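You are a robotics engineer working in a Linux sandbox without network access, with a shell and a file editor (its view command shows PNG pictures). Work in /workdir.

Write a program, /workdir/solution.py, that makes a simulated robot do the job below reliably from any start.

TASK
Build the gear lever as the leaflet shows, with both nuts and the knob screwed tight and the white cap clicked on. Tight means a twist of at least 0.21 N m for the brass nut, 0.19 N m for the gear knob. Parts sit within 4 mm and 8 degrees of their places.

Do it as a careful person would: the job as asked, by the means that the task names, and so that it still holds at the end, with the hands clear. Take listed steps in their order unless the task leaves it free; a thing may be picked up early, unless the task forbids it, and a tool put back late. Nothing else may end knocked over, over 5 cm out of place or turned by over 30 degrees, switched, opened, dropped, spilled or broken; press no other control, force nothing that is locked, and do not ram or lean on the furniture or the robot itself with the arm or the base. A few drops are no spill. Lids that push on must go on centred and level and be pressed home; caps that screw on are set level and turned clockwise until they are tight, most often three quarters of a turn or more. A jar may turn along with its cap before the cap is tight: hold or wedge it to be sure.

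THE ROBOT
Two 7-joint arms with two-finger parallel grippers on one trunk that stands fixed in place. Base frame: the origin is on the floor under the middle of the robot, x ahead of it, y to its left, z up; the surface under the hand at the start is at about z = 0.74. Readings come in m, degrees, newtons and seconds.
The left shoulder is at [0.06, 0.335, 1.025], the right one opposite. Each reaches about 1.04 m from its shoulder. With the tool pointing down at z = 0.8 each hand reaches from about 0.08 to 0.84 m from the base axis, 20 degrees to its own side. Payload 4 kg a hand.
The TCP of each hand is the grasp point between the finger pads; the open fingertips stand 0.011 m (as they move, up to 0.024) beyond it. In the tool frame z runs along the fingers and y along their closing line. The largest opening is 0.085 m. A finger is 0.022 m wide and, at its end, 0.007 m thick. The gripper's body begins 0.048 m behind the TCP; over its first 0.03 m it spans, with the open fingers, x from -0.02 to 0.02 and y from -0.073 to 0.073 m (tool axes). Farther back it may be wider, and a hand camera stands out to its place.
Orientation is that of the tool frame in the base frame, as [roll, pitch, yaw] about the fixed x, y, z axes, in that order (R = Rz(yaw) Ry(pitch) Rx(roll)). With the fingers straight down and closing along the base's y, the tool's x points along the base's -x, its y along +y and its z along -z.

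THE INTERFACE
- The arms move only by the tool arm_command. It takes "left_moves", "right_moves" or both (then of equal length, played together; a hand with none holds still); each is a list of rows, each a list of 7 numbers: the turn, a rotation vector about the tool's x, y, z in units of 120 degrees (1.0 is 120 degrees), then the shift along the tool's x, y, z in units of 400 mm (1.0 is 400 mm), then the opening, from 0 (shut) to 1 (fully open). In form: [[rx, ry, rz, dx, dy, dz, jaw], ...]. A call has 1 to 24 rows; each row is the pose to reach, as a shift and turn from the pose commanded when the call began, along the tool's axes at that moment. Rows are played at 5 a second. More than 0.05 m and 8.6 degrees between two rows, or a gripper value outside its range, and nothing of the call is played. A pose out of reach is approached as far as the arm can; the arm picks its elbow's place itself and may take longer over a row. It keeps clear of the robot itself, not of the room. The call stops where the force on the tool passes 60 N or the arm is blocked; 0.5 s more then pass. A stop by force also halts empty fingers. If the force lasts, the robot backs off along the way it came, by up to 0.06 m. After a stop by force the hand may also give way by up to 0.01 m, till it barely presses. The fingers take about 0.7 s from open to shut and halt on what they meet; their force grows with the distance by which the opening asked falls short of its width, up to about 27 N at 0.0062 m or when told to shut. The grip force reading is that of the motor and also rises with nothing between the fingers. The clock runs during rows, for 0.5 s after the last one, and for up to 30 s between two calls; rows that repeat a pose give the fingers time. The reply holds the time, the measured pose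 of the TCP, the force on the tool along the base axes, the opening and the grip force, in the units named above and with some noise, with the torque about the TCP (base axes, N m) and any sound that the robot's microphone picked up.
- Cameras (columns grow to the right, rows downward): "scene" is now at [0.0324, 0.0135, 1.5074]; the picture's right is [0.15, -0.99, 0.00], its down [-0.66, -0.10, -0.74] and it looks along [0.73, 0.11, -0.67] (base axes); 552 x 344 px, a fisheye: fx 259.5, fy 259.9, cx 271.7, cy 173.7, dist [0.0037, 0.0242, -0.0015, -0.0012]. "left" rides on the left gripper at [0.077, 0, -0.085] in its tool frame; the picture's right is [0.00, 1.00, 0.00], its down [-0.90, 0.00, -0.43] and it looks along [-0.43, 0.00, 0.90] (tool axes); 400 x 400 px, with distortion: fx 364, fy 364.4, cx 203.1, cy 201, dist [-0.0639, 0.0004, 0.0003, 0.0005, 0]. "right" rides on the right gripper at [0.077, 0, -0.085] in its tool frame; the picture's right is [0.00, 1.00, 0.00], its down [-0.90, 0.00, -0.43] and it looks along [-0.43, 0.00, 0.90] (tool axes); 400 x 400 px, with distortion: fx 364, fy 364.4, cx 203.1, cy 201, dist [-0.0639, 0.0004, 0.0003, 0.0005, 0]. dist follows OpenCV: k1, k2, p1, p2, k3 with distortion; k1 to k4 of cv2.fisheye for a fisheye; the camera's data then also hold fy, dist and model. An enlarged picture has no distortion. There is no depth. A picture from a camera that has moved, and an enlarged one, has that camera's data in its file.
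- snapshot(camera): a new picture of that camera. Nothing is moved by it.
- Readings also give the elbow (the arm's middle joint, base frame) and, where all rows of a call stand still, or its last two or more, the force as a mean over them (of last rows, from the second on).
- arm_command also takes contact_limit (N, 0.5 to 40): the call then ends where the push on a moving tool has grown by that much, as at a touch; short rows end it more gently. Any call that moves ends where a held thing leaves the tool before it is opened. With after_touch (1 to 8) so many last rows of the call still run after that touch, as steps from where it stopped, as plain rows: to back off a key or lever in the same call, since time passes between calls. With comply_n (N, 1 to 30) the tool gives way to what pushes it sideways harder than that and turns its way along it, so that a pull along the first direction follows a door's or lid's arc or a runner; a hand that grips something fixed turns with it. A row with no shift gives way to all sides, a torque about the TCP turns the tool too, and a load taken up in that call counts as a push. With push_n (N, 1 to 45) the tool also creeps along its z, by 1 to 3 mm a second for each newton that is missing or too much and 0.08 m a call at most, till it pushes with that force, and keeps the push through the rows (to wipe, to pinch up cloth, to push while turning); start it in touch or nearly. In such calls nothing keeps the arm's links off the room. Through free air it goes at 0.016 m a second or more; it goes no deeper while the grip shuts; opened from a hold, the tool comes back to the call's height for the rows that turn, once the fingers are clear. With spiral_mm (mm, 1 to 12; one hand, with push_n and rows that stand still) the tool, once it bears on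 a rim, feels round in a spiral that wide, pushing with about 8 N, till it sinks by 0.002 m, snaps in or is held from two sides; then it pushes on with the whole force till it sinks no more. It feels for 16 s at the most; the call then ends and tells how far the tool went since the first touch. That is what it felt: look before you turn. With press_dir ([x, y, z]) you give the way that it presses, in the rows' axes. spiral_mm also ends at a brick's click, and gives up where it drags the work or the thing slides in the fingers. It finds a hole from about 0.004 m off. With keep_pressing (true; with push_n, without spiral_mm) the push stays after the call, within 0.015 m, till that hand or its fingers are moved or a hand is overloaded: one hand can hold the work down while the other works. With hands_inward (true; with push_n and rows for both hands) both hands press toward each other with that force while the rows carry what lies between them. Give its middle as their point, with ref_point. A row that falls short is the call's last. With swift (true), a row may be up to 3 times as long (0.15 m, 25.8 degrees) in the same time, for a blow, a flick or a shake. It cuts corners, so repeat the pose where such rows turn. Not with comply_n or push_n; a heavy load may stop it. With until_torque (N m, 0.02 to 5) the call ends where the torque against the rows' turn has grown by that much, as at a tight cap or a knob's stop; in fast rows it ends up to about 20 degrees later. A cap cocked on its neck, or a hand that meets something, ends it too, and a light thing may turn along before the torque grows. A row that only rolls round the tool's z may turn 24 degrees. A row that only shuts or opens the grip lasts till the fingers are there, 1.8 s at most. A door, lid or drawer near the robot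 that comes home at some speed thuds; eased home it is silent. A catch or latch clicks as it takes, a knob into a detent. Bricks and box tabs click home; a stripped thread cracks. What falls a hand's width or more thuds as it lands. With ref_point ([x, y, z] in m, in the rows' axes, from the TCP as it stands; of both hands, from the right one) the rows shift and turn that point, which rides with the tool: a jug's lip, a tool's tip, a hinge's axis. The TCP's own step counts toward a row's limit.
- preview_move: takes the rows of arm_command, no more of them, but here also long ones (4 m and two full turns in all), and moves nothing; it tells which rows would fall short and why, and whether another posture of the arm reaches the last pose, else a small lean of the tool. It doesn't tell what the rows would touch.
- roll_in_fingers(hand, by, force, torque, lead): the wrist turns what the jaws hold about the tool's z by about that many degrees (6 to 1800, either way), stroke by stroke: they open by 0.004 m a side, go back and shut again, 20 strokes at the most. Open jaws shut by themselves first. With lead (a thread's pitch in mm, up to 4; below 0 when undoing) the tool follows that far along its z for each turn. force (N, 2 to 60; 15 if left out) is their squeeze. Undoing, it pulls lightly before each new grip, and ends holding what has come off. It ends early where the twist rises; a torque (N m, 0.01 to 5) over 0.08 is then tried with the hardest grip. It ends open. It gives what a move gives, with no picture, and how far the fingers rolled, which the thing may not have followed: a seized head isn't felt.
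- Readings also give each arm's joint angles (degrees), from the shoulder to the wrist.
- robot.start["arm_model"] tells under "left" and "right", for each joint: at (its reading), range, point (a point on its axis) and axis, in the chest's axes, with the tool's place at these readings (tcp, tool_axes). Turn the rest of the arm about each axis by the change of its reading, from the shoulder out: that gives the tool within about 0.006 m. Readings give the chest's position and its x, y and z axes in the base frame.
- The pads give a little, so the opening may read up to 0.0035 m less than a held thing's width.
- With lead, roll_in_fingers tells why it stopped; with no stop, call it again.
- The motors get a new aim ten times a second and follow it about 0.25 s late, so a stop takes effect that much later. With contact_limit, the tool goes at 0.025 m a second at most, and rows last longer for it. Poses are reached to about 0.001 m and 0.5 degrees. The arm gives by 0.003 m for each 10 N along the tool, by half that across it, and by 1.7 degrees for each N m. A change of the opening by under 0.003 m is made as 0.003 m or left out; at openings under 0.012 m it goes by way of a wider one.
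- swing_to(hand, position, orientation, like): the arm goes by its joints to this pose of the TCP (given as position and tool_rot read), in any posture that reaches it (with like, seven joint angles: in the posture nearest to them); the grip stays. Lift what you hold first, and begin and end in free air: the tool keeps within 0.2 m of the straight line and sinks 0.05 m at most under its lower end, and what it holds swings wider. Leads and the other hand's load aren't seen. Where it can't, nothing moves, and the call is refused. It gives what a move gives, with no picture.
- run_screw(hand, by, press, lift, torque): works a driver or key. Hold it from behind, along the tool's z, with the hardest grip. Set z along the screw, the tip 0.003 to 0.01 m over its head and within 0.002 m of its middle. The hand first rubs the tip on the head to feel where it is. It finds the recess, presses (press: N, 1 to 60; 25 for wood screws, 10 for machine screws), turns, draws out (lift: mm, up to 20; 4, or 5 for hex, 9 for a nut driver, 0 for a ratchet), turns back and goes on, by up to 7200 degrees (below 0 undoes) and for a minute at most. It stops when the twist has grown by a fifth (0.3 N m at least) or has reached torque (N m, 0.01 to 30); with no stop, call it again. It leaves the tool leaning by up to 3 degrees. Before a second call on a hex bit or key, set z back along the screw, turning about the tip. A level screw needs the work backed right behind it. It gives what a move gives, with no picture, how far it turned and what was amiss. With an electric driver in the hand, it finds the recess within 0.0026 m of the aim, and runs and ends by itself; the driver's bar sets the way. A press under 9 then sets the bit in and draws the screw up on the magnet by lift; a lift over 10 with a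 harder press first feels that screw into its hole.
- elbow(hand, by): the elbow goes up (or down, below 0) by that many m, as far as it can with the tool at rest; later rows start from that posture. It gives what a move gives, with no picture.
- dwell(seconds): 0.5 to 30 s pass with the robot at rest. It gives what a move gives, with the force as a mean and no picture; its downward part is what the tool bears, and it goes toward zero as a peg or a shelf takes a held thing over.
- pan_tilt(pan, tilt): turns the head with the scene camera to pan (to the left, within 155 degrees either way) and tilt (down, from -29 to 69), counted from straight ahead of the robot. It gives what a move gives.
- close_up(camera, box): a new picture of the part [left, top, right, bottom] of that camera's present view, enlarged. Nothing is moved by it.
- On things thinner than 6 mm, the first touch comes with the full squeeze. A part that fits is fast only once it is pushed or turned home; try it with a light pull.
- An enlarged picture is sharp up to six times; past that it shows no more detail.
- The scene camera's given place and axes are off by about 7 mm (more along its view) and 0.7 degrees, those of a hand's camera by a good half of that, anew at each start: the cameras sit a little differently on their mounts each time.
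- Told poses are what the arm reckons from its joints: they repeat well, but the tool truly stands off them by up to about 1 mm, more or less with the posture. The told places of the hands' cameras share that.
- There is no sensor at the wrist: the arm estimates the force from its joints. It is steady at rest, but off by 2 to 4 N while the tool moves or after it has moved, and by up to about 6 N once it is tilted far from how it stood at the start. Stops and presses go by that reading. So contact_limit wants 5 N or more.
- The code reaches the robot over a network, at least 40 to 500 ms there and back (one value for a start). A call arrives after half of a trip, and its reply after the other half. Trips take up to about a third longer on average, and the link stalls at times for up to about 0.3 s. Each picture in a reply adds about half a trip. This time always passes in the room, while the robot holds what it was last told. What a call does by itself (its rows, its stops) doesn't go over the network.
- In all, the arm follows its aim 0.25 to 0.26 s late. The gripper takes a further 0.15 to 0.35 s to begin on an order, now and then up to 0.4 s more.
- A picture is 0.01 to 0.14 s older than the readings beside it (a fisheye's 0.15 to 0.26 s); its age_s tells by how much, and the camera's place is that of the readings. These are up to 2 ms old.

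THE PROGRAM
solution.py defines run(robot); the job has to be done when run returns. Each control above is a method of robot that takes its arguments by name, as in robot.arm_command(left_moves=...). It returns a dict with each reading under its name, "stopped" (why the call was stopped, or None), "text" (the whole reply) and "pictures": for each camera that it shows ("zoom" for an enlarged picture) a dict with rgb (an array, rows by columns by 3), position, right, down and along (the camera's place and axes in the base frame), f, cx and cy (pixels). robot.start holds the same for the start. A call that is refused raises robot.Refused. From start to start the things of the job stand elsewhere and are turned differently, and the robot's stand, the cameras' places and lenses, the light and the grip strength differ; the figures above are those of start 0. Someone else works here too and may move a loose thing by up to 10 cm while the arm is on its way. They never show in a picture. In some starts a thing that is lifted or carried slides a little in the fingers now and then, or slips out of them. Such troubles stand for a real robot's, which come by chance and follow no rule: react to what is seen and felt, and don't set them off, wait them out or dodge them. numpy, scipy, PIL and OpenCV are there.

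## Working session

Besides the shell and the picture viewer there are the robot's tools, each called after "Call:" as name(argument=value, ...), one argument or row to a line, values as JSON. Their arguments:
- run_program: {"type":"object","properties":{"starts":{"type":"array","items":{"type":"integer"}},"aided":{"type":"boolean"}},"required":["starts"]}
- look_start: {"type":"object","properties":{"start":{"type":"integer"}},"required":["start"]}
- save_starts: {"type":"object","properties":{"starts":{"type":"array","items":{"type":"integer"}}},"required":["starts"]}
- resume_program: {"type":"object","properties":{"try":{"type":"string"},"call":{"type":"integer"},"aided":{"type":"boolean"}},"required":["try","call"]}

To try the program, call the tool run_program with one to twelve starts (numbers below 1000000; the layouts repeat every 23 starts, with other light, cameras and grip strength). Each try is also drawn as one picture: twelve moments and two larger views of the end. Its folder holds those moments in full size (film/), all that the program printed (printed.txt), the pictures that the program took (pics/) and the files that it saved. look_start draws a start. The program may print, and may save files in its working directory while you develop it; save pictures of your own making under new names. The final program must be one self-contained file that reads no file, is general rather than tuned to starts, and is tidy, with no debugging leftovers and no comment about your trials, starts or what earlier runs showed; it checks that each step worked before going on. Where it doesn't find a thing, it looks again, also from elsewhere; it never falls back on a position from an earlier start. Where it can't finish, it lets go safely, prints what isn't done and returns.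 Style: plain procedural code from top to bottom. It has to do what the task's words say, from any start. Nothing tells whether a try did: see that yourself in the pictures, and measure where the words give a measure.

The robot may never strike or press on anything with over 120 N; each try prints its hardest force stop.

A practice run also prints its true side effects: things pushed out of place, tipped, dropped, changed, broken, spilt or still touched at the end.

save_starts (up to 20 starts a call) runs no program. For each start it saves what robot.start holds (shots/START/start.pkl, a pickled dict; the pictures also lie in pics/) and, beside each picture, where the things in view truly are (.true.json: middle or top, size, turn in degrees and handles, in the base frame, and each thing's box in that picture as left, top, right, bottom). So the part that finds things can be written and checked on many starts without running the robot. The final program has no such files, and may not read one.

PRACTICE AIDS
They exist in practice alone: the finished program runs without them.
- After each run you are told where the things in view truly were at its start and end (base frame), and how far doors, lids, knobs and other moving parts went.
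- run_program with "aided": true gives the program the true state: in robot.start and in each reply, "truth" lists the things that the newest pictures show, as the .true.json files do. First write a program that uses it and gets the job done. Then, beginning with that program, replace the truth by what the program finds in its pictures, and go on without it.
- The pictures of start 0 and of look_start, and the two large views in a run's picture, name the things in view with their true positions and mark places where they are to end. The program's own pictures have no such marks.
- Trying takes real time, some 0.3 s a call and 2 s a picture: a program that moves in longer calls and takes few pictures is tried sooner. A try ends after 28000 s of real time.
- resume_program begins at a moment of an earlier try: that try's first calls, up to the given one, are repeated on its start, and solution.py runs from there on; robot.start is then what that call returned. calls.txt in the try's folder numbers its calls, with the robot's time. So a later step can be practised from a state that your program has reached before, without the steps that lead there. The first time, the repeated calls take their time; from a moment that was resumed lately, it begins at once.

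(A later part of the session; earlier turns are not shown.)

```bash
cd /workdir; cat src/i_job.py
```

```text
# ---------------------------------------------------------------- knowing where things are

def get_bearings():
    """Finds the housing with each hand and calibrates its camera on it; then finds all other things."""
    views = []
    for hand in SIDE:
        own = survey(hand, 0.06 * (S['troubles'] % 3))
        S['gains'][hand] = colour_gains(own)
        find_fixtures(['housing'], own)
        if 'housing' not in S['fixtures']:
            raise RuntimeError('the housing is not to be seen')
        calibrate(hand)
        views += own
    take_stock(views, [step.name for step in STEPS])


def take_stock(views, wanted):
    """Finds the large things that are not known yet, and the wanted parts."""
    find_fixtures(['housing', 'board', 'board', 'tray', 'leaflet', 'shirts'], views)
    for name, pose in S['fixtures'].items():
        explain(views, name, pose, 0.0015 if 'board' in name else 0.004)
    S['parts'] = find_parts(wanted, free_spots((0.26, -0.7), (0.95, 0.65)), views)


def search(nearer, spare=()):
    """Looks over the whole table anew. spare: parts of which more candidates are wanted than there are."""
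    views = [view for hand in SIDE for view in survey(hand, nearer)]
    before = S['fixtures']
    S['fixtures'] = {name: pose for name, pose in before.items() if fit(SHAPES[name][:1], pose, views, (2, 2, 0.1, 0.01, 0.01, 1))[1] > 0.3}
    wanted = [step.name for step in STEPS if step not in S['built']]
    for name, _ in S['held'].values():
        wanted.remove(name)
    take_stock(views, wanted + list(spare))
    S['fixtures'] = before | S['fixtures']
    if S['fixtures']['housing'][:3, 0] @ before['housing'][:3, 0] < 0:
        S['fixtures']['housing'] = S['fixtures']['housing'] @ turn('z', 180)


def locate(name):
    """A loose part of this kind with its pose from close by. If none is where it was, the table is searched again."""
    for round_, (enough, nearer) in enumerate(((0.33, 0.0), (0.3, 0.2), (0.25, 0.06), (0.2, None))):
        for part in [part for part in S['parts'] if part[0] == name]:
            score, pose = close_look(part)
            S['parts'] = [other for other in S['parts'] if other is not part]
            if score > enough:
                S['parts'].insert(0, (name, pose))
                return S['parts'][0]
        if nearer is not None:
            search(nearer, [name] * (round_ + 1))
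    raise LookupError(f'the {name} is nowhere to be found')


def note_built(step, foot):
    """Counts a part with the housing from now on, at this height; with None, no longer."""
    S['built'] = {other: z for other, z in (S['built'] | {step: foot}).items() if z is not None}
    SHAPES['housing'] = SHAPES['bare housing'] + [solid | {'at': solid['at'] + [other.x, 0, z]} for other, z in S['built'].items() for solid in SHAPES[other.name]]


def surroundings(step, foot):
    """The solids of the housing and of the other parts in it, in the frame of a step's part."""
    solids = [(solid, 0.0, 0.0) for solid in SHAPES['bare housing']]
    solids += [(solid, other.x, z) for other, z in S['built'].items() if other != step for solid in SHAPES[other.name]]
    return [solid | {'at': solid['at'] + [x - step.x, 0, z - foot]} for solid, x, z in solids]


def find_housing(hand):
    """Measures the housing's pose with the camera of the hand that is to work on it."""
    pose = S['fixtures']['housing']
    view = look(hand, carried(pose, UP * 0.05), 0.2)
    pose, score = fit(SHAPES['housing'], pose, [view], (5, 5, 0.01, 0.01, 0.01, 3), 4.0)
    if score < 0.3:
        search(0.0)
        raise RuntimeError('the housing was not where it had been')
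    S['fixtures']['housing'] = pose


def aim(hand, step):
    """The pose for a part just put on, in line with the top of its guide; the lever has some play."""
    find_housing(hand)
    place = place_of(step, step.put_on)
    if step.x or step.name == 'plate' or step.clear < 0.1:
        return place
    guide = next(other for other in STEPS if other.name == ('knob' if step.name == 'cap' else 'lever'))
    pose, top = place_of(guide, guide.seated), 2 * middle_of(guide.name)
    view = look(hand, carried(pose, top - UP * 0.01), 0.06)
    pose, _ = fit(body(guide.name), pose, [view], (0.01, 0.01, 0.01, 2, 2, 0.01), 2.5, pivot=UP * (0.045 - guide.seated), others=surroundings(guide, guide.seated))
    return placed(place, np.r_[carried(pose, top)[:2], place[2, 3]])


def shows(step, foot, views):
    """Whether these views show a part at this height in its place."""
    place, others = place_of(step, foot), surroundings(step, foot)
    pose, score = fit(body(step.name), place, views, (2, 2, 2, 2, 2, 1), 2.0, pivot=middle_of(step.name), others=others)
    return score > 0.36 and np.linalg.norm(centre(step.name, pose) - centre(step.name, place)) < 0.004


def in_place(step, foot):
    """Whether a part sits at this height in its place, to a look from several sides."""
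    target = centre(step.name, place_of(step, foot))
    hand = nearer_hand(target)
    sights = [sight_from(toward_shoulder(hand, target) + side, slant) for slant in (50, 30) for side in (-50, 0, 50, -90, 90)]
    S['opening'][hand] = FULL_OPENING
    views = look_round(hand, target, 0.19, open_first(sights, target[None] + UP * 0.03), 3)
    pose, score = fit(SHAPES['housing'], S['fixtures']['housing'], views, (5, 5, 0.01, 0.01, 0.01, 3), 4.0)
    if score > 0.3:
        S['fixtures']['housing'] = pose
    return shows(step, foot, views)


def check(hand, step, foot):
    """Makes sure by sight that a part sits in its place."""
    note_built(step, foot)
    if not shows(step, foot, part_views(hand, step.name, place_of(step, foot))) and not in_place(step, foot):
        note_built(step, None)
        S['astray'] = True
        raise RuntimeError(f'the {step.name} does not show in its place')


# ---------------------------------------------------------------- putting parts in

def seating(hand, step):
    """The cost of putting a held part in as it is gripped, and the best turn for that round its axis."""
    grip, heights = inverse(S['held'][hand][1]), relief()
    costs = turn_costs(hand, step, step.put_on, grip, SWEEPS.get(step.name, 0), (padded(heights, 1), padded(heights, 8)))
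    costs += np.abs(postures(hand, place_of(step, step.clear) @ TURNS @ grip)[1][:, 6] - joints(hand)[6]) / 200 + 100 * (slant_of(grip) > 40)
    if step.name == 'plate':
        costs[np.arange(len(TURNS)) % 12 > 0] = np.inf
    return costs.min(), TURNS[costs.argmin()]


def downward(hand):
    """Straight down in the tool's axes."""
    return (-tool(hand)[2, :3]).tolist()


def round_axis(pose, axis_point, degrees):
    """A pose turned clockwise round the vertical through a point."""
    return shift(axis_point) @ turn('z', -degrees) @ shift(-axis_point) @ pose


def turn_held(hand, degrees, **options):
    """Turns a held part clockwise round its own axis."""
    start = tool(hand)
    foot = (start @ S['held'][hand][1])[:3, 3]
    return play(hand, [round_axis(start, foot, degrees * (i + 1) / np.ceil(degrees / 8)) for i in range(int(np.ceil(degrees / 8)))], **options)


def sight_tang(hand):
    """The held lever's pose, spin included, as the other hand's camera sees it against the housing."""
    housing, pose = S['fixtures']['housing'], tool(hand) @ S['held'][hand][1]
    target, helper = pose[:3, 3] + UP * 0.005, OTHER[hand]
    across = heading(housing) + 90 + 180 * (abs((heading(housing) - toward_shoulder(helper, target) + 270) % 360 - 180) > 90)
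    sides = sorted((-55, 0, 55, -110, 110), key=lambda side: abs((across + side - toward_shoulder(helper, target) + 180) % 360 - 180))
    views = look_round(helper, target, 0.11, [sight_from(across + side, slant) for slant in (58, 45) for side in sides], 2)
    seen, _ = fit(SHAPES['housing'], housing, views, (5, 5, 5, 0.1, 0.1, 0.3), 3.0, pivot=UP * 0.045)
    pose, _ = fit(body('lever'), seen @ inverse(housing) @ pose, views, (3, 3, 4, 1, 1, 0.01), 3.0, pivot=UP * 0.04)
    fits = [fit(SHAPES['lever'][1:], pose @ turn('z', spin), views, (0.5, 0.5, 1, 0.1, 0.1, 10), 0.8, others=body('lever')) for spin in range(0, 180, 15)]
    pose, score = fit(SHAPES['lever'], max(fits, key=lambda found: found[1])[0], views, (1, 1, 1, 0.5, 0.5, 3), 0.5, pivot=UP * 0.04, finest=0.2)
    if score < 0.3:
        raise RuntimeError('the tang does not show over its slot')
    return housing @ inverse(seen) @ pose


def line_up(hand, step):
    """Turns and shifts the held lever till its tang stands over the slot; gives the tool's pose for having it seated."""
    for _ in range(4):
        pose = sight_tang(hand)
        S['held'][hand] = 'lever', inverse(tool(hand)) @ pose
        spin = (heading(pose) - heading(S['fixtures']['housing']) + 12) % 180 - 12
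        goal = shift(place_of(step, step.seated)[:3, 3] - pose[:3, 3]) @ round_axis(tool(hand), pose[:3, 3], spin)
        above = placed(goal, np.r_[goal[:2, 3], tool(hand)[2, 3]])
        if spin > 12:
            turn_held(hand, spin)
        settle(hand, above)
        if abs(spin) < 12:
            return goal
    raise RuntimeError('the tang does not come into line with its slot')


def peck(hand, goal):
    """Tries the lever's tang at spots and spins close by, lifting it in between so that it stays straight in the fingers."""
    start, foot = tool(hand), (tool(hand) @ S['held'][hand][1])[:3, 3]
    for aside, spin in ((0.4, 0), (-0.4, 0), (0, 3), (0, -3), (0.8, 0), (-0.8, 0), (0.4, 3), (-0.4, -3), (0.4, -3), (-0.4, 3), (1.2, 0), (-1.2, 0)):
        over = shift(S['fixtures']['housing'][:3, 1] * aside / 1000 + UP * 0.005) @ round_axis(start, foot, spin)
        rise(hand, over[2, 3] - tool(hand)[2, 3])
        settle(hand, over)
        if feel(hand, shift(0, 0, goal[2, 3] - over[2, 3]) @ over) < 0.008:
            break


def lower(hand, step, goal):
    """Lowers a held part till the tool is as low as the goal; where it catches, it is felt into its opening."""
    for attempt in range(3):
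        short = feel(hand, shift(0, 0, goal[2, 3] - tool(hand)[2, 3]) @ tool(hand))
        if short < 0.0035 or not holds(hand, step.name):
            return True
        if step.name == 'lever' and attempt == 0:
            peck(hand, goal)
        elif step.name != 'lever' and attempt < 2:
            command(hand, [row(hand)] * 2, push_n=10, spiral_mm=4, press_dir=downward(hand))
    return False


def put_in(hand, step, spin):
    """Carries a held part over its place, lines it up, lowers it, lets go and looks at it."""
    name, heights = step.name, relief()
    station = lookout(place_of(step, step.clear) @ spin @ inverse(S['held'][hand][1]))
    station = shift(0, 0, max(0.0, intrusion(padded(heights, 10), [station], hand_points(hand))[0])) @ station
    travel(hand, within_reach(hand, station))
    measure_grip(hand)
    goal = aim(hand, step) @ spin @ inverse(S['held'][hand][1])
    above = shift(0, 0, step.clear - step.put_on) @ goal
    glide(hand, within_reach(hand, placed(above, np.r_[above[:2, 3], max(tool(hand)[2, 3], above[2, 3])])), 0.02)
    settle(hand, above)
    if name == 'lever':
        goal = line_up(hand, step)
    lowest = np.clip(intrusion(padded(relief(), 3), [goal], open_points(name, 0.005))[0], -0.001, step.slide)
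    if not lower(hand, step, shift(0, 0, lowest) @ goal):
        rise(hand, above[2, 3] - tool(hand)[2, 3])
        raise RuntimeError(f'the {name} does not go in')
    if name in ('nut', 'knob'):
        turn_held(hand, SWEEPS[name])
    let_go(hand)
    rise(hand, max(0.03, above[2, 3] - tool(hand)[2, 3] + 0.015))
    check(hand, step, step.put_on)


def fit_part(step):
    """Fetches a step's part, grips it anew or passes it on till a hand can put it in, and puts it in."""
    if S.pop('astray', False) and in_place(step, step.put_on):
        return note_built(step, step.put_on)
    for _ in range(8):
        if not S['held']:
            pick_up(locate(step.name), step)
        hand, = S['held']
        if measure_grip(hand) < 0.2:
            set_down(hand, tool(hand) @ S['held'][hand][1])
            continue
        cost, spin = seating(hand, step)
        other_way = detour(step.name, inverse(S['held'][hand][1]))
        if cost < min(other_way + 6, 100):
            return put_in(hand, step, spin)
        if other_way < HAND_OVER:
            set_down(hand)
        else:
            hand_over(hand, step)
    raise RuntimeError(f'no grip on the {step.name} serves to put it in')


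# ---------------------------------------------------------------- screwing and pressing

def go_to_work(step, choices, opening):
    """Brings the handier hand down to a part in its place. choices: (cost, grip, sweep). Gives hand, sweep and tool pose."""
    heights = relief()
    rooms = padded(heights, 3), padded(heights, 8)
    offers = [(cost + turn_cost, hand, spin @ grip, sweep) for cost, grip, sweep in choices for hand in SIDE
              for spin, turn_cost in zip(TURNS, turn_costs(hand, step, step.seated, grip, sweep, rooms))]
    cost, hand, grip, sweep = min(offers, key=lambda offer: offer[0])
    if cost > 100:
        raise RuntimeError(f'no hand reaches the {step.name}')
    S['opening'][hand] = opening
    height = step.put_on + 2 * middle_of(step.name)[2] + 0.012 - carried(grip, UP * fingertip(opening))[2]
    travel(hand, within_reach(hand, shift(0, 0, 0.015) @ place_of(step, height) @ grip))
    find_housing(hand)
    settle(hand, place_of(step, height) @ grip)
    return hand, sweep, place_of(step, step.seated) @ grip


def stroke(hand, start, axis_point, sweep):
    """Rows that turn the tool from a pose clockwise round a vertical axis, or back."""
    if lean(-start[:3, 2]) < 2:
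        return [row(hand, turn('z', sweep * share)) for share in np.linspace(0, 1, abs(sweep) // 24 + 2)[1:]]
    return [row(hand, inverse(start) @ round_axis(start, axis_point, sweep * share)) for share in np.linspace(0, 1, abs(sweep) // 8 + 2)[1:]]


def tighten(step):
    """Screws a part down stroke by stroke till the twist at the strokes' ends says that it is tight."""
    across = BANDS[step.name][2]
    choices = [(cost + 270 / sweep, grip, sweep) for cost, grip in grips(step.name) if slant_of(grip) < 35
               for sweep in (90, 180)[:1 + (slant_of(grip) < 2)]]
    hand, sweep, start = go_to_work(step, choices, across + 0.009)
    if feel(hand, start) > 0.003:
        rise(hand, 0.04)
        raise RuntimeError(f'the fingers do not get round the {step.name}')
    axis_point, twists = place_of(step, 0)[:3, 3], []
    while len(twists) < 3 or np.mean(twists[-3:]) < TIGHT[step.name] or min(twists[-3:]) < 0.5 * TIGHT[step.name]:
        if len(twists) * sweep > 9 * 360:
            break
        rows = [row(hand, opening=SQUEEZE[step.name])] + stroke(hand, start, axis_point, sweep)
        command(hand, rows + rows[-1:])
        gripped, twist = holds(hand, step.name), S['now'][hand + '_torque'][2]
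        jaws(hand, across + 0.009)
        twists.append((twist - S['now'][hand + '_torque'][2]) * gripped)
        command(hand, stroke(hand, round_axis(start, axis_point, sweep), axis_point, -sweep))
        if np.linalg.norm((tool(hand) - start)[:3, 3]) > 0.0012 or np.linalg.norm(turn_vector(inverse(start) @ tool(hand))) > 3:
            settle(hand, start)
    rise(hand, 0.05)
    check(hand, step, step.seated)
    if len(twists) * sweep > 9 * 360:
        raise RuntimeError(f'the {step.name} does not get tight')


def click(step):
    """Presses the cap home with the shut fingertips."""
    top = shift(2 * middle_of(step.name) + UP * 0.006)
    choices = [(0.0, top @ tool_down(0, slant) @ shift(0, 0, -fingertip(0.0)), 0) for slant in (0, -12, 12, -20, 20)]
    hand, _, goal = go_to_work(step, choices, 0.0)
    feel(hand, shift(0, 0, -0.008) @ goal)
    command(hand, [row(hand)] * 8, push_n=32, press_dir=downward(hand))
    rise(hand, 0.05)
    jaws(hand, 0.06)
    check(hand, step, step.seated)


# ---------------------------------------------------------------- the job

def persist(action, *arguments):
    """Does something, and begins it anew where it goes wrong."""
    S['failed'] = []
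    for S['troubles'] in range(8):
        try:
            return action(*arguments)
        except RuntimeError as trouble:
            print(f'Trouble: {trouble}.')
        for hand, (name, _) in list(S['held'].items()):
            jaws(hand, 0.0)
            if not holds(hand, name):
                let_go(hand)
                S['astray'] = True
    raise LookupError('it went wrong again and again')


def build_in(step):
    if step not in S['built']:
        fit_part(step)
    if step.name in TIGHT:
        tighten(step)
    if step.name == 'cap':
        click(step)


def begin(robot):
    S.clear()
    SHAPES.update(make_shapes())
    SHAPES['bare housing'] = SHAPES['housing']
    S.update(robot=robot, now=robot.start, fixtures={}, parts=[], built={}, held={}, gains={},
             opening={hand: FULL_OPENING for hand in SIDE}, mount={hand: np.zeros(6) for hand in SIDE})


def clear_hands():
    for hand in SIDE:
        with suppress(RuntimeError):
            if hand in S['held']:
                set_down(hand, tool(hand) @ S['held'][hand][1])
        with suppress(RuntimeError):
            park(hand)


def run(robot):
    begin(robot)
    steps = list(STEPS)
    try:
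        persist(get_bearings)
        while steps:
            persist(build_in, steps[0])
            steps.pop(0)
        print('The gear lever is built.')
    except LookupError as reason:
        print(f'Given up, as {reason}. Not done: ' + ', '.join(step.name for step in steps) + '.')
    clear_hands()
```

```bash
cd /workdir; cat src/z_dev.py; cat build.py; cat /tmp/ed.py; cat /tmp/nr.py; nproc; free -g
```

```text
import pickle,time,sys,os,inspect,traceback
cv2.setNumThreads(1)
NAMES={'lever housing':'housing','gear lever':'lever','cream ball seat':'cream seat','blue ball seat':'blue seat','rubber cushion':'cushion','cover plate':'plate','cover spacer':'spacer','lever boot':'boot','reverse collar':'collar','collar spring':'spring','brass nut':'nut','gear knob':'knob','gate cap':'cap'}
DV={'calls':0,'truth':[],'pic':0,'log':None,'cpu':time.process_time()}
def log(*a):
    if DV['log'] is None: DV['log']=open('log.txt','a')
    print('%4d %4.0f'%(DV['calls'],S['now']['time_s']),*a,file=DV['log'],flush=True)
_print=print
def print(*a,**k):
    _print(*a,**k)
    if 'file' not in k: log('PRINT',*a)
def mm(v,d=1): return '['+' '.join('%.*f'%(d,x) for x in np.ravel(v)*1000)+']'
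def true_of(name,point):
    c=[t for t in DV['truth'] if NAMES.get(t['name'])==name]
    return min(c,key=lambda t:np.linalg.norm(np.array(t['centre'])-point)) if c else None
def vs_truth(name,pose,frame=np.eye(4)):
    c=centre(name,pose); t=true_of(name,c)
    return 'err%s tilt %.1f/%s'%(mm((c-t['centre'])@frame[:3,:3]),lean(pose[:3,2]),t['tilt']) if t else 'tilt %.1f'%lean(pose[:3,2])
def bare(vs): return [{k:v[k] for k in ('hand','rgb','f','centre','told','grippers','distance')} for v in vs]
def wrap(name,after=None,before=None):
    f=globals()[name]
    def g(*a,**k):
        if before: before(*a,**k)
        r=f(*a,**k)
        if after: after(r,*a,**k)
        return r
    globals()[name]=g
def spied(r,control,**a):
    DV['calls']+=1
    if 'truth' in r and r.get('pictures'): DV['truth']=r['truth']
    heard=[l for l in r['text'].split('\n') if any(w in l.lower() for w in ('sound','heard','click','thud','crack','spiral','felt','sank'))]
    if r.get('stopped') or heard or control in('elbow','swing_to') or 'push_n' in a:
        hand='left' if 'left_moves' in a else 'right' if 'right_moves' in a else a.get('hand') or a.get('camera')
        log('   ',control,hand,{k:v for k,v in a.items() if k in('push_n','spiral_mm','contact_limit')},(r.get('stopped') or '')[:200],heard,mm(tool(hand)[:3,3]),r.get(hand+'_contact_force'))
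wrap('call',spied)
def fitted(r,solids,pose,views,*a,**k):
    who=inspect.stack()[2].function
    if who=='<genexpr>': who=inspect.stack()[3].function
    if who not in('measure_grip','take','find_housing','aim','shows','in_place','sight_tang') or (solids[0] is SHAPES['lever'][1]): return
    if who=='measure_grip' and inspect.stack()[2].frame.f_locals.get('i',0)>1 and r[1]<inspect.stack()[2].frame.f_locals['score']+0.03: return
    if not views: return log('  no views',who)
    name=next((n for n in SHAPES if SHAPES[n][0] is solids[0]),'?'); frame=tool(views[0]['hand']); top=UP*0.152 if who=='aim' and name=='lever' else middle_of(name)*(name!='housing')
    extra=vs_truth(name,r[0],frame) if name!='housing' else ''
    if name=='housing':
        t=true_of(name,r[0][:3,3]); extra='err%s yaw %.1f/%s'%(mm(r[0][:2,3]-t['centre'][:2]),heading(r[0]),t['yaw']) if t else ''
    DV['pic']+=1
    log('  fit%d'%DV['pic'],who,name,'%.2f'%r[1],'moved',mm((carried(r[0],top)-carried(pose,top))@frame[:3,:3]),(turn_vector(r[0]@inverse(pose))@frame[:3,:3]).round(1),extra)
    os.makedirs('fits',exist_ok=True)
    pickle.dump(dict(who=who,name=name,pose=pose,found=r,views=[dict(v,rgb=cv2.imencode('.png',v['rgb'])[1]) for v in bare(views)],tool=frame,mount=S['mount'],gains=S['gains'],built={tuple(k):v for k,v in S['built'].items()},housing=S['fixtures']['housing'],truth=DV['truth']),open('fits/%03d.pkl'%DV['pic'],'wb'))
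wrap('fit',fitted)
def refound(r,part,views):
    DV['pic']+=1; os.makedirs('fits',exist_ok=True)
    log('  fit%d'%DV['pic'],'refind',part[0],'%.2f'%r[0],len(views),'views at',mm(centre(part[0],r[1]),0),'moved',mm(centre(part[0],r[1])-centre(*part),0),vs_truth(part[0],r[1]))
    pickle.dump(dict(who='refind',name=part[0],pose=part[1],found=r[::-1],views=[dict(v,rgb=cv2.imencode('.png',v['rgb'])[1]) for v in bare(views)],mount=S['mount'],gains=S['gains'],fixtures=S['fixtures'],built={tuple(k):v for k,v in S['built'].items()},truth=DV['truth']),open('fits/%03d.pkl'%DV['pic'],'wb'))
wrap('refind',refound)
def stocked(r,views,wanted):
    log('stock',list(S['fixtures']),[(n,mm(centre(n,p),0)) for n,p in S['parts']],'missing',[n for n in set(wanted) if wanted.count(n)>[m for m,_ in S['parts']].count(n)],'cpu %.0f'%time.process_time())
    pickle.dump(dict(views=[dict(v,rgb=cv2.imencode('.png',v['rgb'])[1]) for v in bare(views)],wanted=wanted,mount=S['mount'],gains=S['gains'],fixtures=S['fixtures'],parts=S['parts'],built={tuple(k):v for k,v in S['built'].items()}),open('stock%d.pkl'%DV['calls'],'wb'))
wrap('take_stock',stocked)
wrap('calibrate',lambda r,h:log('calibrated',h,mm(S['mount'][h]),mm(S['fixtures']['housing'][:2,3])))
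wrap('take',lambda r,h,n,p,g,c,w:log('  took',n,'w %.1f'%(width(h)*1000),S['now'][h+'_gripper_force'],S['now'][h+'_contact_force']),lambda h,n,p,g,c,w:log(' take',h,n,'slant %.0f lean %.0f tip %.1f clearance %.0f'%(slant_of(g),lean(-(p@g)[:3,2]),carried(g,UP*fingertip(BANDS[n][2]))[2]*1000,c*1000)))
wrap('feel',lambda r,h,g,*a:log('  feel short %.1f'%(r*1000),'dz %.1f'%((tool(h)-g)[2,3]*1000)))
def tanged(r,h):
    p=inverse(S['fixtures']['housing'])@r; t=true_of('lever',r[:3,3]); th=true_of('housing',r[:3,3])
    log('  tang at',mm(p[:3,3]),'spin %.1f'%heading(p),'axis',(p[:2,2]*57.3).round(1),'true spin',(t['yaw']-th['yaw']) if t and th else '')
wrap('sight_tang',tanged)
wrap('seating',lambda r,h,s:log(' seating',h,'%.1f'%r[0]))
for n in('set_down','hand_over','tighten','click','search','peck'): wrap(n,None,lambda *a,n=n:log(' '+n))
wrap('lower',lambda r,h,s,g:log('  lowered',r,'foot',mm(carried(inverse(S['fixtures']['housing']),(tool(h)@S['held'][h][1])[:3,3])-[s.x,0,s.put_on]),S['now'][h+'_contact_force']))
def jawed(h,o):
    if inspect.stack()[2].function=='tighten': DV['tw']=S['now'][h+'_torque'][2],width(h)
def jawed2(r,h,o):
    if inspect.stack()[2].function=='tighten': DV.setdefault('tws',[]).append('%.2f'%(DV['tw'][0]-S['now'][h+'_torque'][2]))
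wrap('jaws',jawed2,jawed)
def twists(*a):
    if DV.get('tws'): log('  twists',' '.join(DV.pop('tws')),'w',DV['tw'][1])
wrap('note_built',None,twists)
_arrive=arrive
def arrive(hand,poses):
    j=joints(hand)
    try: _arrive(hand,poses)
    except RuntimeError as e:
        m=inverse(poses[-1])@tool(hand); log('  ARRIVE',str(e)[:60],[f.function for f in inspect.stack()[1:6] if f.function!='g'],'miss',mm(m[:3,3],0),turn_vector(m).round(),'from',j,'to',joints(hand),'goal',mm(poses[-1][:3,3],0),poses[-1][:3,2].round(2),postures(hand,poses[-1:])); raise
wrap('go_to_work',lambda r,s,c,o:log('  work',r[0],'sweep',r[1],'lean %.0f'%lean(-r[2][:3,2]),joints(r[0])))
KEEP=('fixtures','parts','held','gains','opening','mount')
def dump(action,step=None):
    if step is None: return
    log('STEP',STEPS.index(step),step.name,'cpu %.0f'%time.process_time())
    pickle.dump({k:S[k] for k in KEEP}|{'built':{STEPS.index(k):v for k,v in S['built'].items()},'step':STEPS.index(step),'calls':DV['calls']},open('state%d.pkl'%STEPS.index(step),'wb'))
    if STEPS.index(step)>DV['cfg'].get('last',99): raise KeyboardInterrupt
wrap('persist',None,dump)
_run=run
def run(robot):
    try:
        cfg=DV['cfg']=eval(open('/workdir/dev.cfg').read())
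        if robot.start['time_s']>1:
            import glob
            f=min(glob.glob(cfg['resume']),key=lambda f:f.split('_start')[1].split('/')[0]!=os.getcwd().split('_start')[1])
            begin(robot); D=pickle.load(open(f,'rb')); S.update({k:D[k] for k in KEEP}); DV['calls']=D['calls']
            for i,z in D['built'].items(): note_built(STEPS[i],z)
            for step in STEPS[D['step']:]: persist(build_in,step)
            clear_hands()
        else: _run(robot)
    except KeyboardInterrupt: pass
    except Exception: log(traceback.format_exc()); _print(traceback.format_exc()[-300:])
    import resource
    log('END cpu %.0f'%time.process_time(),'MB',resource.getrusage(0).ru_maxrss//1000)
import glob,sys
def text(): return ''.join(open(f).read() for f in sorted(glob.glob('/workdir/src/[a-y]_*.py')))
def load():
    open('/workdir/main.py','w').write(text())
if __name__=='__main__':
    load()
    tail=open('/workdir/src/'+sys.argv[1]).read() if len(sys.argv)>1 else ''
    open('/workdir/solution.py','w').write(text()+tail)
def sub(f,a,b):
    s=open('/workdir/src/'+f).read(); assert s.count(a)==1,(f,a[:60],s.count(a)); open('/workdir/src/'+f,'w').write(s.replace(a,b))
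def swap(f,start,end,new):
    s=open('/workdir/src/'+f).read(); i=s.index(start); j=s.index(end,i) if end else len(s); open('/workdir/src/'+f,'w').write(s[:i]+new+s[j:])
import sys; sys.path.insert(0,'/workdir')
from dbg import *
def setup(run,k):
    n=[int(l.split('fit')[1].split()[0]) for l in open(f'runs/{run}/log.txt') if 'refind' in l][-1]
    D=load_fit(run,n); st=pickle.load(open(f'runs/{run}/state{k}.pkl','rb'))
    part=(D['name'],D['found'][0])
    S.update(held={},failed=[],troubles=0,opening={'left':.085,'right':.085},parts=[part]+[p for p in st['parts'] if np.linalg.norm(centre(*p)-centre(*part))>0.02])
    return part,STEPS[k]
if __name__=='__main__':
  for run,k in (('023_start5',13),('023_start8',int(sys.argv[1]))):
    part,step=setup(run,k); name,pose=part
    others,heights=relief(part),relief(); rooms=padded(others,3),padded(others,8)
    offers={h:onward_costs(h,step,rooms) for h in SIDE}; G=offers['left'][0]; poses=pose@G
    tilt=lean(-poses[:,:3,2]); ok=np.flatnonzero((tilt<80)&(abs(poses[:,2,1])<0.55)); poses=poses[ok]
    for hh,lab in ((heights,'with'),(others,'without')):
      intr=intrusion(padded(hh,0),poses,open_points(name,0.003))
      for i in np.argsort(intr)[:3]:
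        print(name,lab,'intr %.1f'%(intr[i]*1000),'slant %.0f tilt %.0f'%(slant_of(G[ok[i]]),tilt[ok[i]]),[ '%.0f/%.0f'%(offers[h][1][ok[i]],postures(h,poses[i:i+1])[0][0]) for h in SIDE])
    t=time.time()
    try: r=choose_pick(part,step); print('pick',r[0],slant_of(r[2]),lean(-(r[1]@r[2])[:3,2]),r[3])
    except RuntimeError as e: print(e)
    print('%.1f s'%(time.time()-t))
2
               total        used        free      shared  buff/cache   available
Mem:               3           0           3           0           0           3
Swap:              0           0           0
```

```bash
cd /workdir; grep -h " shows " runs/023_*/log.txt | awk '{ $1="";$2="";$3=""; print }' | sort -k2,3 | cut -c1-130 | awk '{k=$2; n[k]++; if (n[k]<=9) print}' | head -90; grep -h -i "snap" runs/023_*/log.txt | head -3 | cut -c1-300
```

```text
   shows blue seat 0.76 moved [0.3 -0.4 -0.4] [-0.1 -0.4 -0. ] err[0.4 0.8 0.1] tilt 0.4/0
   shows blue seat 0.77 moved [-0.3 -0.5 -0.8] [ 0. -0.4 -0. ] err[0.5 0.1 -0.3] tilt 0.4/0
   shows blue seat 0.79 moved [0.5 0.2 -0.4] [-0.2 -0.1 -0. ] err[-0.4 -0.4 0.1] tilt 0.2/0
   shows blue seat 0.80 moved [-0.1 0.4 -0.8] [-0.2 -0.2 -0. ] err[0.2 1.7 -0.3] tilt 0.3/0
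   shows blue seat 0.82 moved [0.0 -0.1 -0.1] [ 0.3 -0.3 0.1] err[1.0 -1.0 0.5] tilt 0.5/0
   shows blue seat 0.82 moved [0.2 0.4 -0.4] [-0. -0.2 -0. ] err[0.4 0.6 -0.0] tilt 0.2/0
   shows blue seat 0.83 moved [0.1 -0.1 -0.3] [ 0.3 -0.2 0.1] err[0.1 1.0 0.4] tilt 0.4/0
   shows boot 0.09 moved [-0.4 -0.8 1.3] [ 0.2 -3.5 0.9] err[7.2 2.0 8.6] tilt 3.6/0
   shows boot 0.12 moved [-0.7 -0.9 0.0] [ 0.6 -2.1 -0.5] err[5.1 0.9 8.5] tilt 2.2/2
   shows boot 0.14 moved [1.4 0.3 0.6] [-0.2 0.9 0.4] err[0.5 -3.8 10.6] tilt 0.9/0
   shows boot 0.15 moved [-0.7 -1.2 1.2] [ 3. -2.2 -1.6] err[5.5 0.7 9.6] tilt 4.1/2
   shows boot 0.24 moved [-0.2 -0.5 -1.3] [-2.3 0.7 -0.4] err[-1.9 2.5 8.5] tilt 2.5/0
   shows boot 0.29 moved [1.1 0.2 -2.7] [-1.5 -1.7 -0.3] err[-3.2 -1.3 6.6] tilt 2.3/2
   shows boot 0.45 moved [0.3 -0.5 0.1] [ 1.4 -0.9 0.5] err[-1.2 -0.6 -0.4] tilt 1.7/0
   shows boot 0.46 moved [-0.2 -0.4 0.5] [ 1.4 -2.5 0.2] err[0.8 -0.4 0.7] tilt 2.8/0
   shows boot 0.48 moved [0.8 0.1 0.4] [-0.1 -0.9 -0. ] err[0.5 1.2 0.3] tilt 0.9/0
   shows cap 0.77 moved [0.2 -0.7 -1.4] [-0.2 0. -0. ] err[0.6 -0.4 -0.8] tilt 0.3/0
   shows collar 0.72 moved [0.5 -0.2 -1.2] [ 0.1 -0.1 0. ] err[1.7 -0.7 -1.2] tilt 0.1/0
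   shows collar 0.74 moved [1.6 0.5 -1.3] [ 0.4 -0.6 0.1] err[-0.3 1.2 -1.9] tilt 0.7/0
   shows collar 0.77 moved [-0.1 -0.4 -1.1] [ 0. -0.3 0. ] err[0.7 -0.5 -1.1] tilt 0.3/0
   shows cream seat 0.53 moved [0.4 -0.1 -1.7] [ 0.1 0. -0. ] err[1.4 -1.5 -1.3] tilt 0.0/0
   shows cream seat 0.53 moved [0.5 0.6 -1.3] [-0.1 0. 0. ] err[0.0 1.5 -0.7] tilt 0.1/0
   shows cream seat 0.56 moved [0.9 -0.0 -1.5] [-0.2 1.5 -0. ] err[0.7 1.0 -1.3] tilt 1.5/0
   shows cream seat 0.59 moved [0.7 -0.1 -2.5] [ 0.1 0.2 -0. ] err[1.3 0.5 -2.1] tilt 0.2/0
   shows cream seat 0.60 moved [0.2 0.1 -1.7] [ 0.2 0.1 -0. ] err[0.8 1.2 -1.2] tilt 0.3/0
   shows cream seat 0.63 moved [0.5 0.1 -1.3] [ 0.1 0. -0. ] err[1.3 0.8 -1.0] tilt 0.1/0
   shows cream seat 0.64 moved [0.1 0.1 -1.3] [ 0.1 0.1 -0. ] err[1.4 -0.4 -0.8] tilt 0.2/0
   shows cream seat 0.66 moved [-0.1 0.5 -1.8] [-0.1 0.2 0. ] err[-0.4 0.7 -1.3] tilt 0.2/0
   shows cushion 0.60 moved [1.2 -0.0 -1.4] [-0. -1.4 0. ] err[-0.0 -0.1 -0.9] tilt 1.4/0
   shows cushion 0.64 moved [0.7 -0.4 -1.4] [-0.3 -2.1 0. ] err[0.7 1.0 -0.9] tilt 2.1/0
   shows cushion 0.65 moved [0.1 0.4 -1.2] [-0. -1.7 -0. ] err[-0.5 1.2 -0.6] tilt 1.7/0
   shows cushion 0.65 moved [0.6 0.1 -1.7] [-0.2 -2.3 0. ] err[0.1 -0.2 -1.2] tilt 2.3/0
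   shows cushion 0.66 moved [0.1 -0.2 -0.9] [ 0.3 -2.5 0.1] err[1.7 0.5 0.2] tilt 2.5/0
   shows cushion 0.68 moved [0.9 0.6 -1.5] [ 0.1 -1.3 -0.1] err[-0.2 0.4 -1.0] tilt 1.3/0
   shows cushion 0.69 moved [0.5 -0.5 -1.2] [-0.2 -2.4 -0.1] err[0.9 0.8 -0.8] tilt 2.4/0
   shows knob 0.73 moved [0.4 0.5 0.8] [ 0.2 0.3 -0. ] err[-1.3 0.4 0.9] tilt 0.4/0
   shows knob 0.75 moved [-0.7 0.3 0.6] [ 0. 0.7 -0. ] err[-0.2 0.9 0.5] tilt 0.7/0
   shows knob 0.76 moved [-1.2 1.2 1.1] [0.3 0. 0.1] err[-1.3 0.5 -0.0] tilt 0.3/0
   shows knob 0.80 moved [-1.0 -0.3 0.3] [-0.1 1.1 0. ] err[-0.5 -0.8 -0.6] tilt 1.1/0
   shows lever 0.09 moved [0.3 -0.0 -0.5] [ 0.1 -0.3 0.6] err[275.6 26.4 144.6] tilt 0.7/95
   shows lever 0.16 moved [-0.7 -0.3 -0.3] [0.1 0.4 0.1] err[-432.6 -25.8 44.8] tilt 0.4/95
   shows lever 0.62 moved [0.7 0.4 -1.5] [-0.2 -0.3 0. ] err[1.8 0.2 -1.6] tilt 0.4/0
   shows lever 0.64 moved [0.7 0.6 -1.6] [-0.1 -0.3 0. ] err[1.1 -0.2 -1.7] tilt 0.3/0
   shows lever 0.65 moved [1.5 -0.5 -2.4] [-0.1 -0.5 0. ] err[2.1 1.0 -2.4] tilt 0.6/0
   shows lever 0.66 moved [1.3 -0.1 -3.0] [-0.1 -0.4 0. ] err[1.4 1.0 -2.8] tilt 0.4/0
   shows lever 0.67 moved [0.8 0.4 -1.4] [-0.1 -0.3 0. ] err[0.6 -1.1 -1.4] tilt 0.3/0
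   shows lever 0.67 moved [1.3 0.4 -2.0] [-0.2 -0. -0. ] err[2.4 0.8 -1.9] tilt 0.2/0
   shows lever 0.67 moved [2.0 -0.0 -2.2] [-0.2 -0.2 0. ] err[0.7 0.7 -2.4] tilt 0.3/0
   shows nut 0.54 moved [-0.1 0.4 -0.6] [ 0.1 -0.6 0. ] err[0.3 0.8 -1.2] tilt 0.7/0
   shows nut 0.54 moved [0.4 0.3 -0.9] [ 0. -0.3 -0. ] err[2.0 -0.5 -1.4] tilt 0.4/0
   shows nut 0.55 moved [0.1 -0.2 -0.3] [-0.3 -0.7 0. ] err[-0.6 -0.1 -0.7] tilt 0.7/0
   shows nut 0.55 moved [1.0 0.1 -1.2] [-0.2 -0.5 -0. ] err[1.0 0.4 -1.8] tilt 0.5/0
   shows nut 0.56 moved [-0.0 -0.3 -0.5] [-0.1 -0.5 0. ] err[-0.2 0.4 -0.9] tilt 0.5/0
   shows nut 0.56 moved [-0.4 -0.7 -0.7] [-0. -0.3 -0. ] err[-1.2 0.6 -1.1] tilt 0.4/0
   shows nut 0.56 moved [0.5 0.3 -1.3] [ 0. -0.3 -0. ] err[0.9 0.3 -1.7] tilt 0.3/0
   shows nut 0.56 moved [0.8 0.1 -0.8] [ 0. -0.5 0. ] err[0.1 0.3 -1.2] tilt 0.6/0
   shows nut 0.57 moved [-0.1 0.4 -0.6] [-0.3 -0.4 0. ] err[1.7 -0.1 -1.1] tilt 0.5/0
   shows plate 0.08 moved [-0.2 0.0 -0.8] [-0.4 0.1 0.1] err[-194.9 -58.3 -44.6] tilt 0.4/10
   shows plate 0.09 moved [0.7 -0.0 -0.1] [-1.2 1.1 -0.2] err[136.2 -106.6 -104.9] tilt 1.7/10
   shows plate 0.09 moved [0.7 -0.6 1.4] [-1. 1. -0.9] err[227.2 59.7 -194.1] tilt 1.6/17
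   shows plate 0.61 moved [-0.8 0.2 0.6] [0.4 0.7 0.2] err[-0.2 0.4 0.1] tilt 0.8/0
   shows plate 0.69 moved [-0.2 -0.4 1.3] [-1.1 0.8 -0. ] err[0.2 0.6 0.8] tilt 1.4/0
   shows plate 0.69 moved [0.2 0.1 -0.0] [0.2 0.4 0.2] err[1.4 0.0 -0.5] tilt 0.4/0
   shows plate 0.73 moved [-0.9 0.3 1.5] [-0.5 0.2 -0.3] err[-0.3 0.8 0.9] tilt 0.6/0
   shows plate 0.75 moved [-0.2 0.1 0.8] [0.3 0.5 0.4] err[1.3 -0.2 0.5] tilt 0.7/0
   shows plate 0.75 moved [0.2 -0.6 0.7] [0.4 0.3 0.6] err[-0.7 -0.1 0.1] tilt 0.6/0
   shows spacer 0.12 moved [-0.8 2.3 0.6] [-1.4 -1. 1. ] err[146.0 95.6 -144.6] tilt 2.0/0
   shows spacer 0.59 moved [0.2 0.1 0.2] [-0. 0.1 -0. ] err[0.1 0.7 -0.6] tilt 0.1/0
   shows spacer 0.63 moved [0.1 -0.8 -0.3] [-0.3 -0.3 -0.1] err[1.3 0.6 -0.6] tilt 0.5/0
   shows spacer 0.64 moved [-0.3 0.2 0.2] [-0.1 0.3 -0. ] err[-0.2 0.7 -0.5] tilt 0.3/0
   shows spacer 0.66 moved [0.7 -0.1 0.0] [-0.4 -0.3 -0. ] err[0.8 0.1 -0.5] tilt 0.5/0
   shows spacer 0.68 moved [-0.1 0.0 0.3] [-0.2 -0.3 0. ] err[0.2 -0.2 -0.3] tilt 0.4/0
   shows spacer 0.68 moved [0.5 0.3 -0.1] [-0.4 -0.1 0. ] err[0.6 0.3 -0.5] tilt 0.4/0
   shows spacer 0.70 moved [0.2 -0.3 0.2] [-0.1 -0.3 0. ] err[0.1 0.1 -0.4] tilt 0.3/0
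   shows spacer 0.71 moved [0.1 -0.1 0.3] [-0.2 -0.3 -0. ] err[-1.1 0.4 -0.1] tilt 0.3/180
   shows spring 0.12 moved [-1.2 0.9 -1.4] [ 0.7 0.1 -0.1] err[-6.0 55.1 -24.6] tilt 0.7/0
   shows spring 0.14 moved [0.7 0.3 -1.9] [ 1.6 0.1 -0.4] err[-297.3 -2.7 -80.6] tilt 1.6/90
   shows spring 0.14 moved [1.0 0.5 -1.2] [ 0.7 0.1 -0.2] err[-296.7 -1.1 -80.4] tilt 0.8/90
   shows spring 0.15 moved [1.2 0.4 -1.3] [ 1.2 0.1 -0.3] err[-206.4 262.0 55.6] tilt 1.2/180
   shows spring 0.16 moved [-0.3 1.0 -3.4] [-0.4 -0.3 -0.1] err[-4.9 55.6 -26.3] tilt 0.5/0
   shows spring 0.27 moved [-2.6 -0.1 -0.7] [-0. -0.7 -0. ] err[-47.5 6.7 -37.5] tilt 0.7/0
   shows spring 0.35 moved [-2.1 -0.5 -0.3] [ 1. -1.4 0.4] err[-2.6 252.7 -149.4] tilt 1.8/90
   shows spring 0.47 moved [-0.3 -0.6 1.0] [0.6 0.5 0.2] err[-0.9 0.5 0.8] tilt 0.8/0
   shows spring 0.58 moved [0.6 0.5 -0.0] [-0.4 -0.2 -0. ] err[-0.1 0.1 -0.0] tilt 0.5/0
2142 3692     arm_command right {'push_n': 32}  ['heard: snap'] [631.3 -47.2 963.4] [-2.0, -2.3, 32.0]
```

```bash
cd /workdir; cat dbg.py; cat /tmp/st2.py; diff <(cat bak/c5/d_search.py) src/d_search.py; du -sh runs; df -h . | tail -1
```

```text
import build; build.load()
import pickle,time,glob,sys
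from main import *
import main
SHAPES.update(make_shapes())
from mont import mont
NAMES={'lever housing':'housing','gear lever':'lever','cream ball seat':'cream seat','blue ball seat':'blue seat','rubber cushion':'cushion','cover plate':'plate','cover spacer':'spacer','lever boot':'boot','reverse collar':'collar','collar spring':'spring','brass nut':'nut','gear knob':'knob','gate cap':'cap','first yellow parts board':'first board','second yellow parts board':'second board','wash basket':'tray','folded work t-shirt':'shirts','gear lever leaflet':'leaflet'}
def draw(view,solids,pose,img=None,sc=1,col=(0,255,0),others=()):
    if img is None: img=cv2.resize(view['rgb'][:,:,::-1],None,fx=sc,fy=sc,interpolation=cv2.INTER_CUBIC).copy()
    pts,_,rim=seen_contours(view,solids,pose,1,others)
    for (u,v),r in zip((project(view,pts)+0.5)*sc-0.5,rim):
        cv2.circle(img,(int(round(u)),int(round(v))),0 if sc<2 else 1,col if r else (255,0,255),-1)
    return img
def crop(view,P,size,out=200):
    u=project(view,np.array(P)); d=carried(inverse(camera(view)),np.array(P))[2]; k=out/(view['f']*size/d)
    M=np.array([[k,0,out/2-k*u[0]],[0,k,out/2-k*u[1]]])
    v={kk:vv for kk,vv in view.items() if kk in('hand','told','grippers','distance')}
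    v.update(rgb=cv2.warpAffine(view['rgb'],M,(out,out),flags=cv2.INTER_CUBIC),f=view['f']*k,centre=k*view['centre']+M[:,2]); return v
def load_fit(run,n):
    D=pickle.load(open(glob.glob(f'/workdir/runs/{run}*/fits/%03d.pkl'%n)[0],'rb'))
    for v in D['views']: v['rgb']=cv2.imdecode(v['rgb'],1)
    S.update(mount=D['mount'],gains=D['gains'],built={}); SHAPES.setdefault('bare housing',SHAPES['housing']); SHAPES['housing']=SHAPES['bare housing']
    S['fixtures']=D.get('fixtures') or {'housing':D['housing']}
    for k,z in D['built'].items(): note_built(next(s for s in STEPS if s[:2]==k[:2]),z)
    return D
def tile(imgs,cols,size,out='/tmp/s.png'):
    imgs=[cv2.resize(i,(size,size),interpolation=cv2.INTER_AREA if i.shape[0]>size else cv2.INTER_CUBIC) for i in imgs]; imgs+=[imgs[0]*0]*(-len(imgs)%cols)
    cv2.imwrite(out,np.vstack([np.hstack(imgs[i:i+cols]) for i in range(0,len(imgs),cols)]))
def label(img,t): cv2.putText(img,t,(4,14),0,0.45,(0,0,0),3); cv2.putText(img,t,(4,14),0,0.45,(0,255,255),1); return img
import sys; sys.path.insert(0,'/workdir')
exec(open('/tmp/st.py').read().split("if __name__")[0])
import json
def truth(k):
    T={}
    for f in glob.glob(f'shots/{k}/pics/*.true.json'):
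        d=json.load(open(f)); d=d if isinstance(d,list) else d.get('things',d)
        for t in d: T[t['name'],tuple(t['centre'])]=t
    return list(T.values())
for run in sys.argv[1:]:
    f=min(glob.glob(f'runs/{run}/stock*.pkl'),key=lambda f:int(f.split('stock')[1][:-4])); k=int(run.split('start')[1])
    D=load_stock(f); V=D['views']; T=truth(k); t0=time.process_time()
    P=find_parts(D['wanted'],free_spots((0.26,-0.7),(0.95,0.65)),V)
    def bad(P):
        o=[]
        for n,p in P:
            d=[np.linalg.norm(centre(n,p)-t['centre'])*1000 for t in T if NAMES.get(t['name'])==n]
            if d and min(d)>9: o.append('%s %.0f'%(n,min(d)))
        return len(P),o
    print(run,'old',bad(D['parts']),'new',bad(P),'%.0fs'%(time.process_time()-t0),flush=True)
51c51
<     """How many of these points have the colour in the views, as a share of those that show."""
---
>     """How many of these points have the colour in the views, as a share of those that show clear of large things."""
56c56,57
<         seen.append(colour_mask(view, colour)[row, column] & (explained(view)[row, column] < 2))
---
>         mark = explained(view)[row, column]
>         seen.append((colour_mask(view, colour)[row, column] & (mark == 0))[mark != 1])
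163c164
<         good = cv2.blur(colour_mask(view, colour).astype(np.float32), size) > 0.4 * share
---
>         good = cv2.blur(colour_mask(view, colour) * np.where(explained(view) == 0, 1, np.float32(0.3 * share)), size) > 0.4 * share
2.6G	runs
/dev/vda        252G  4.3G   77G   6% /
```

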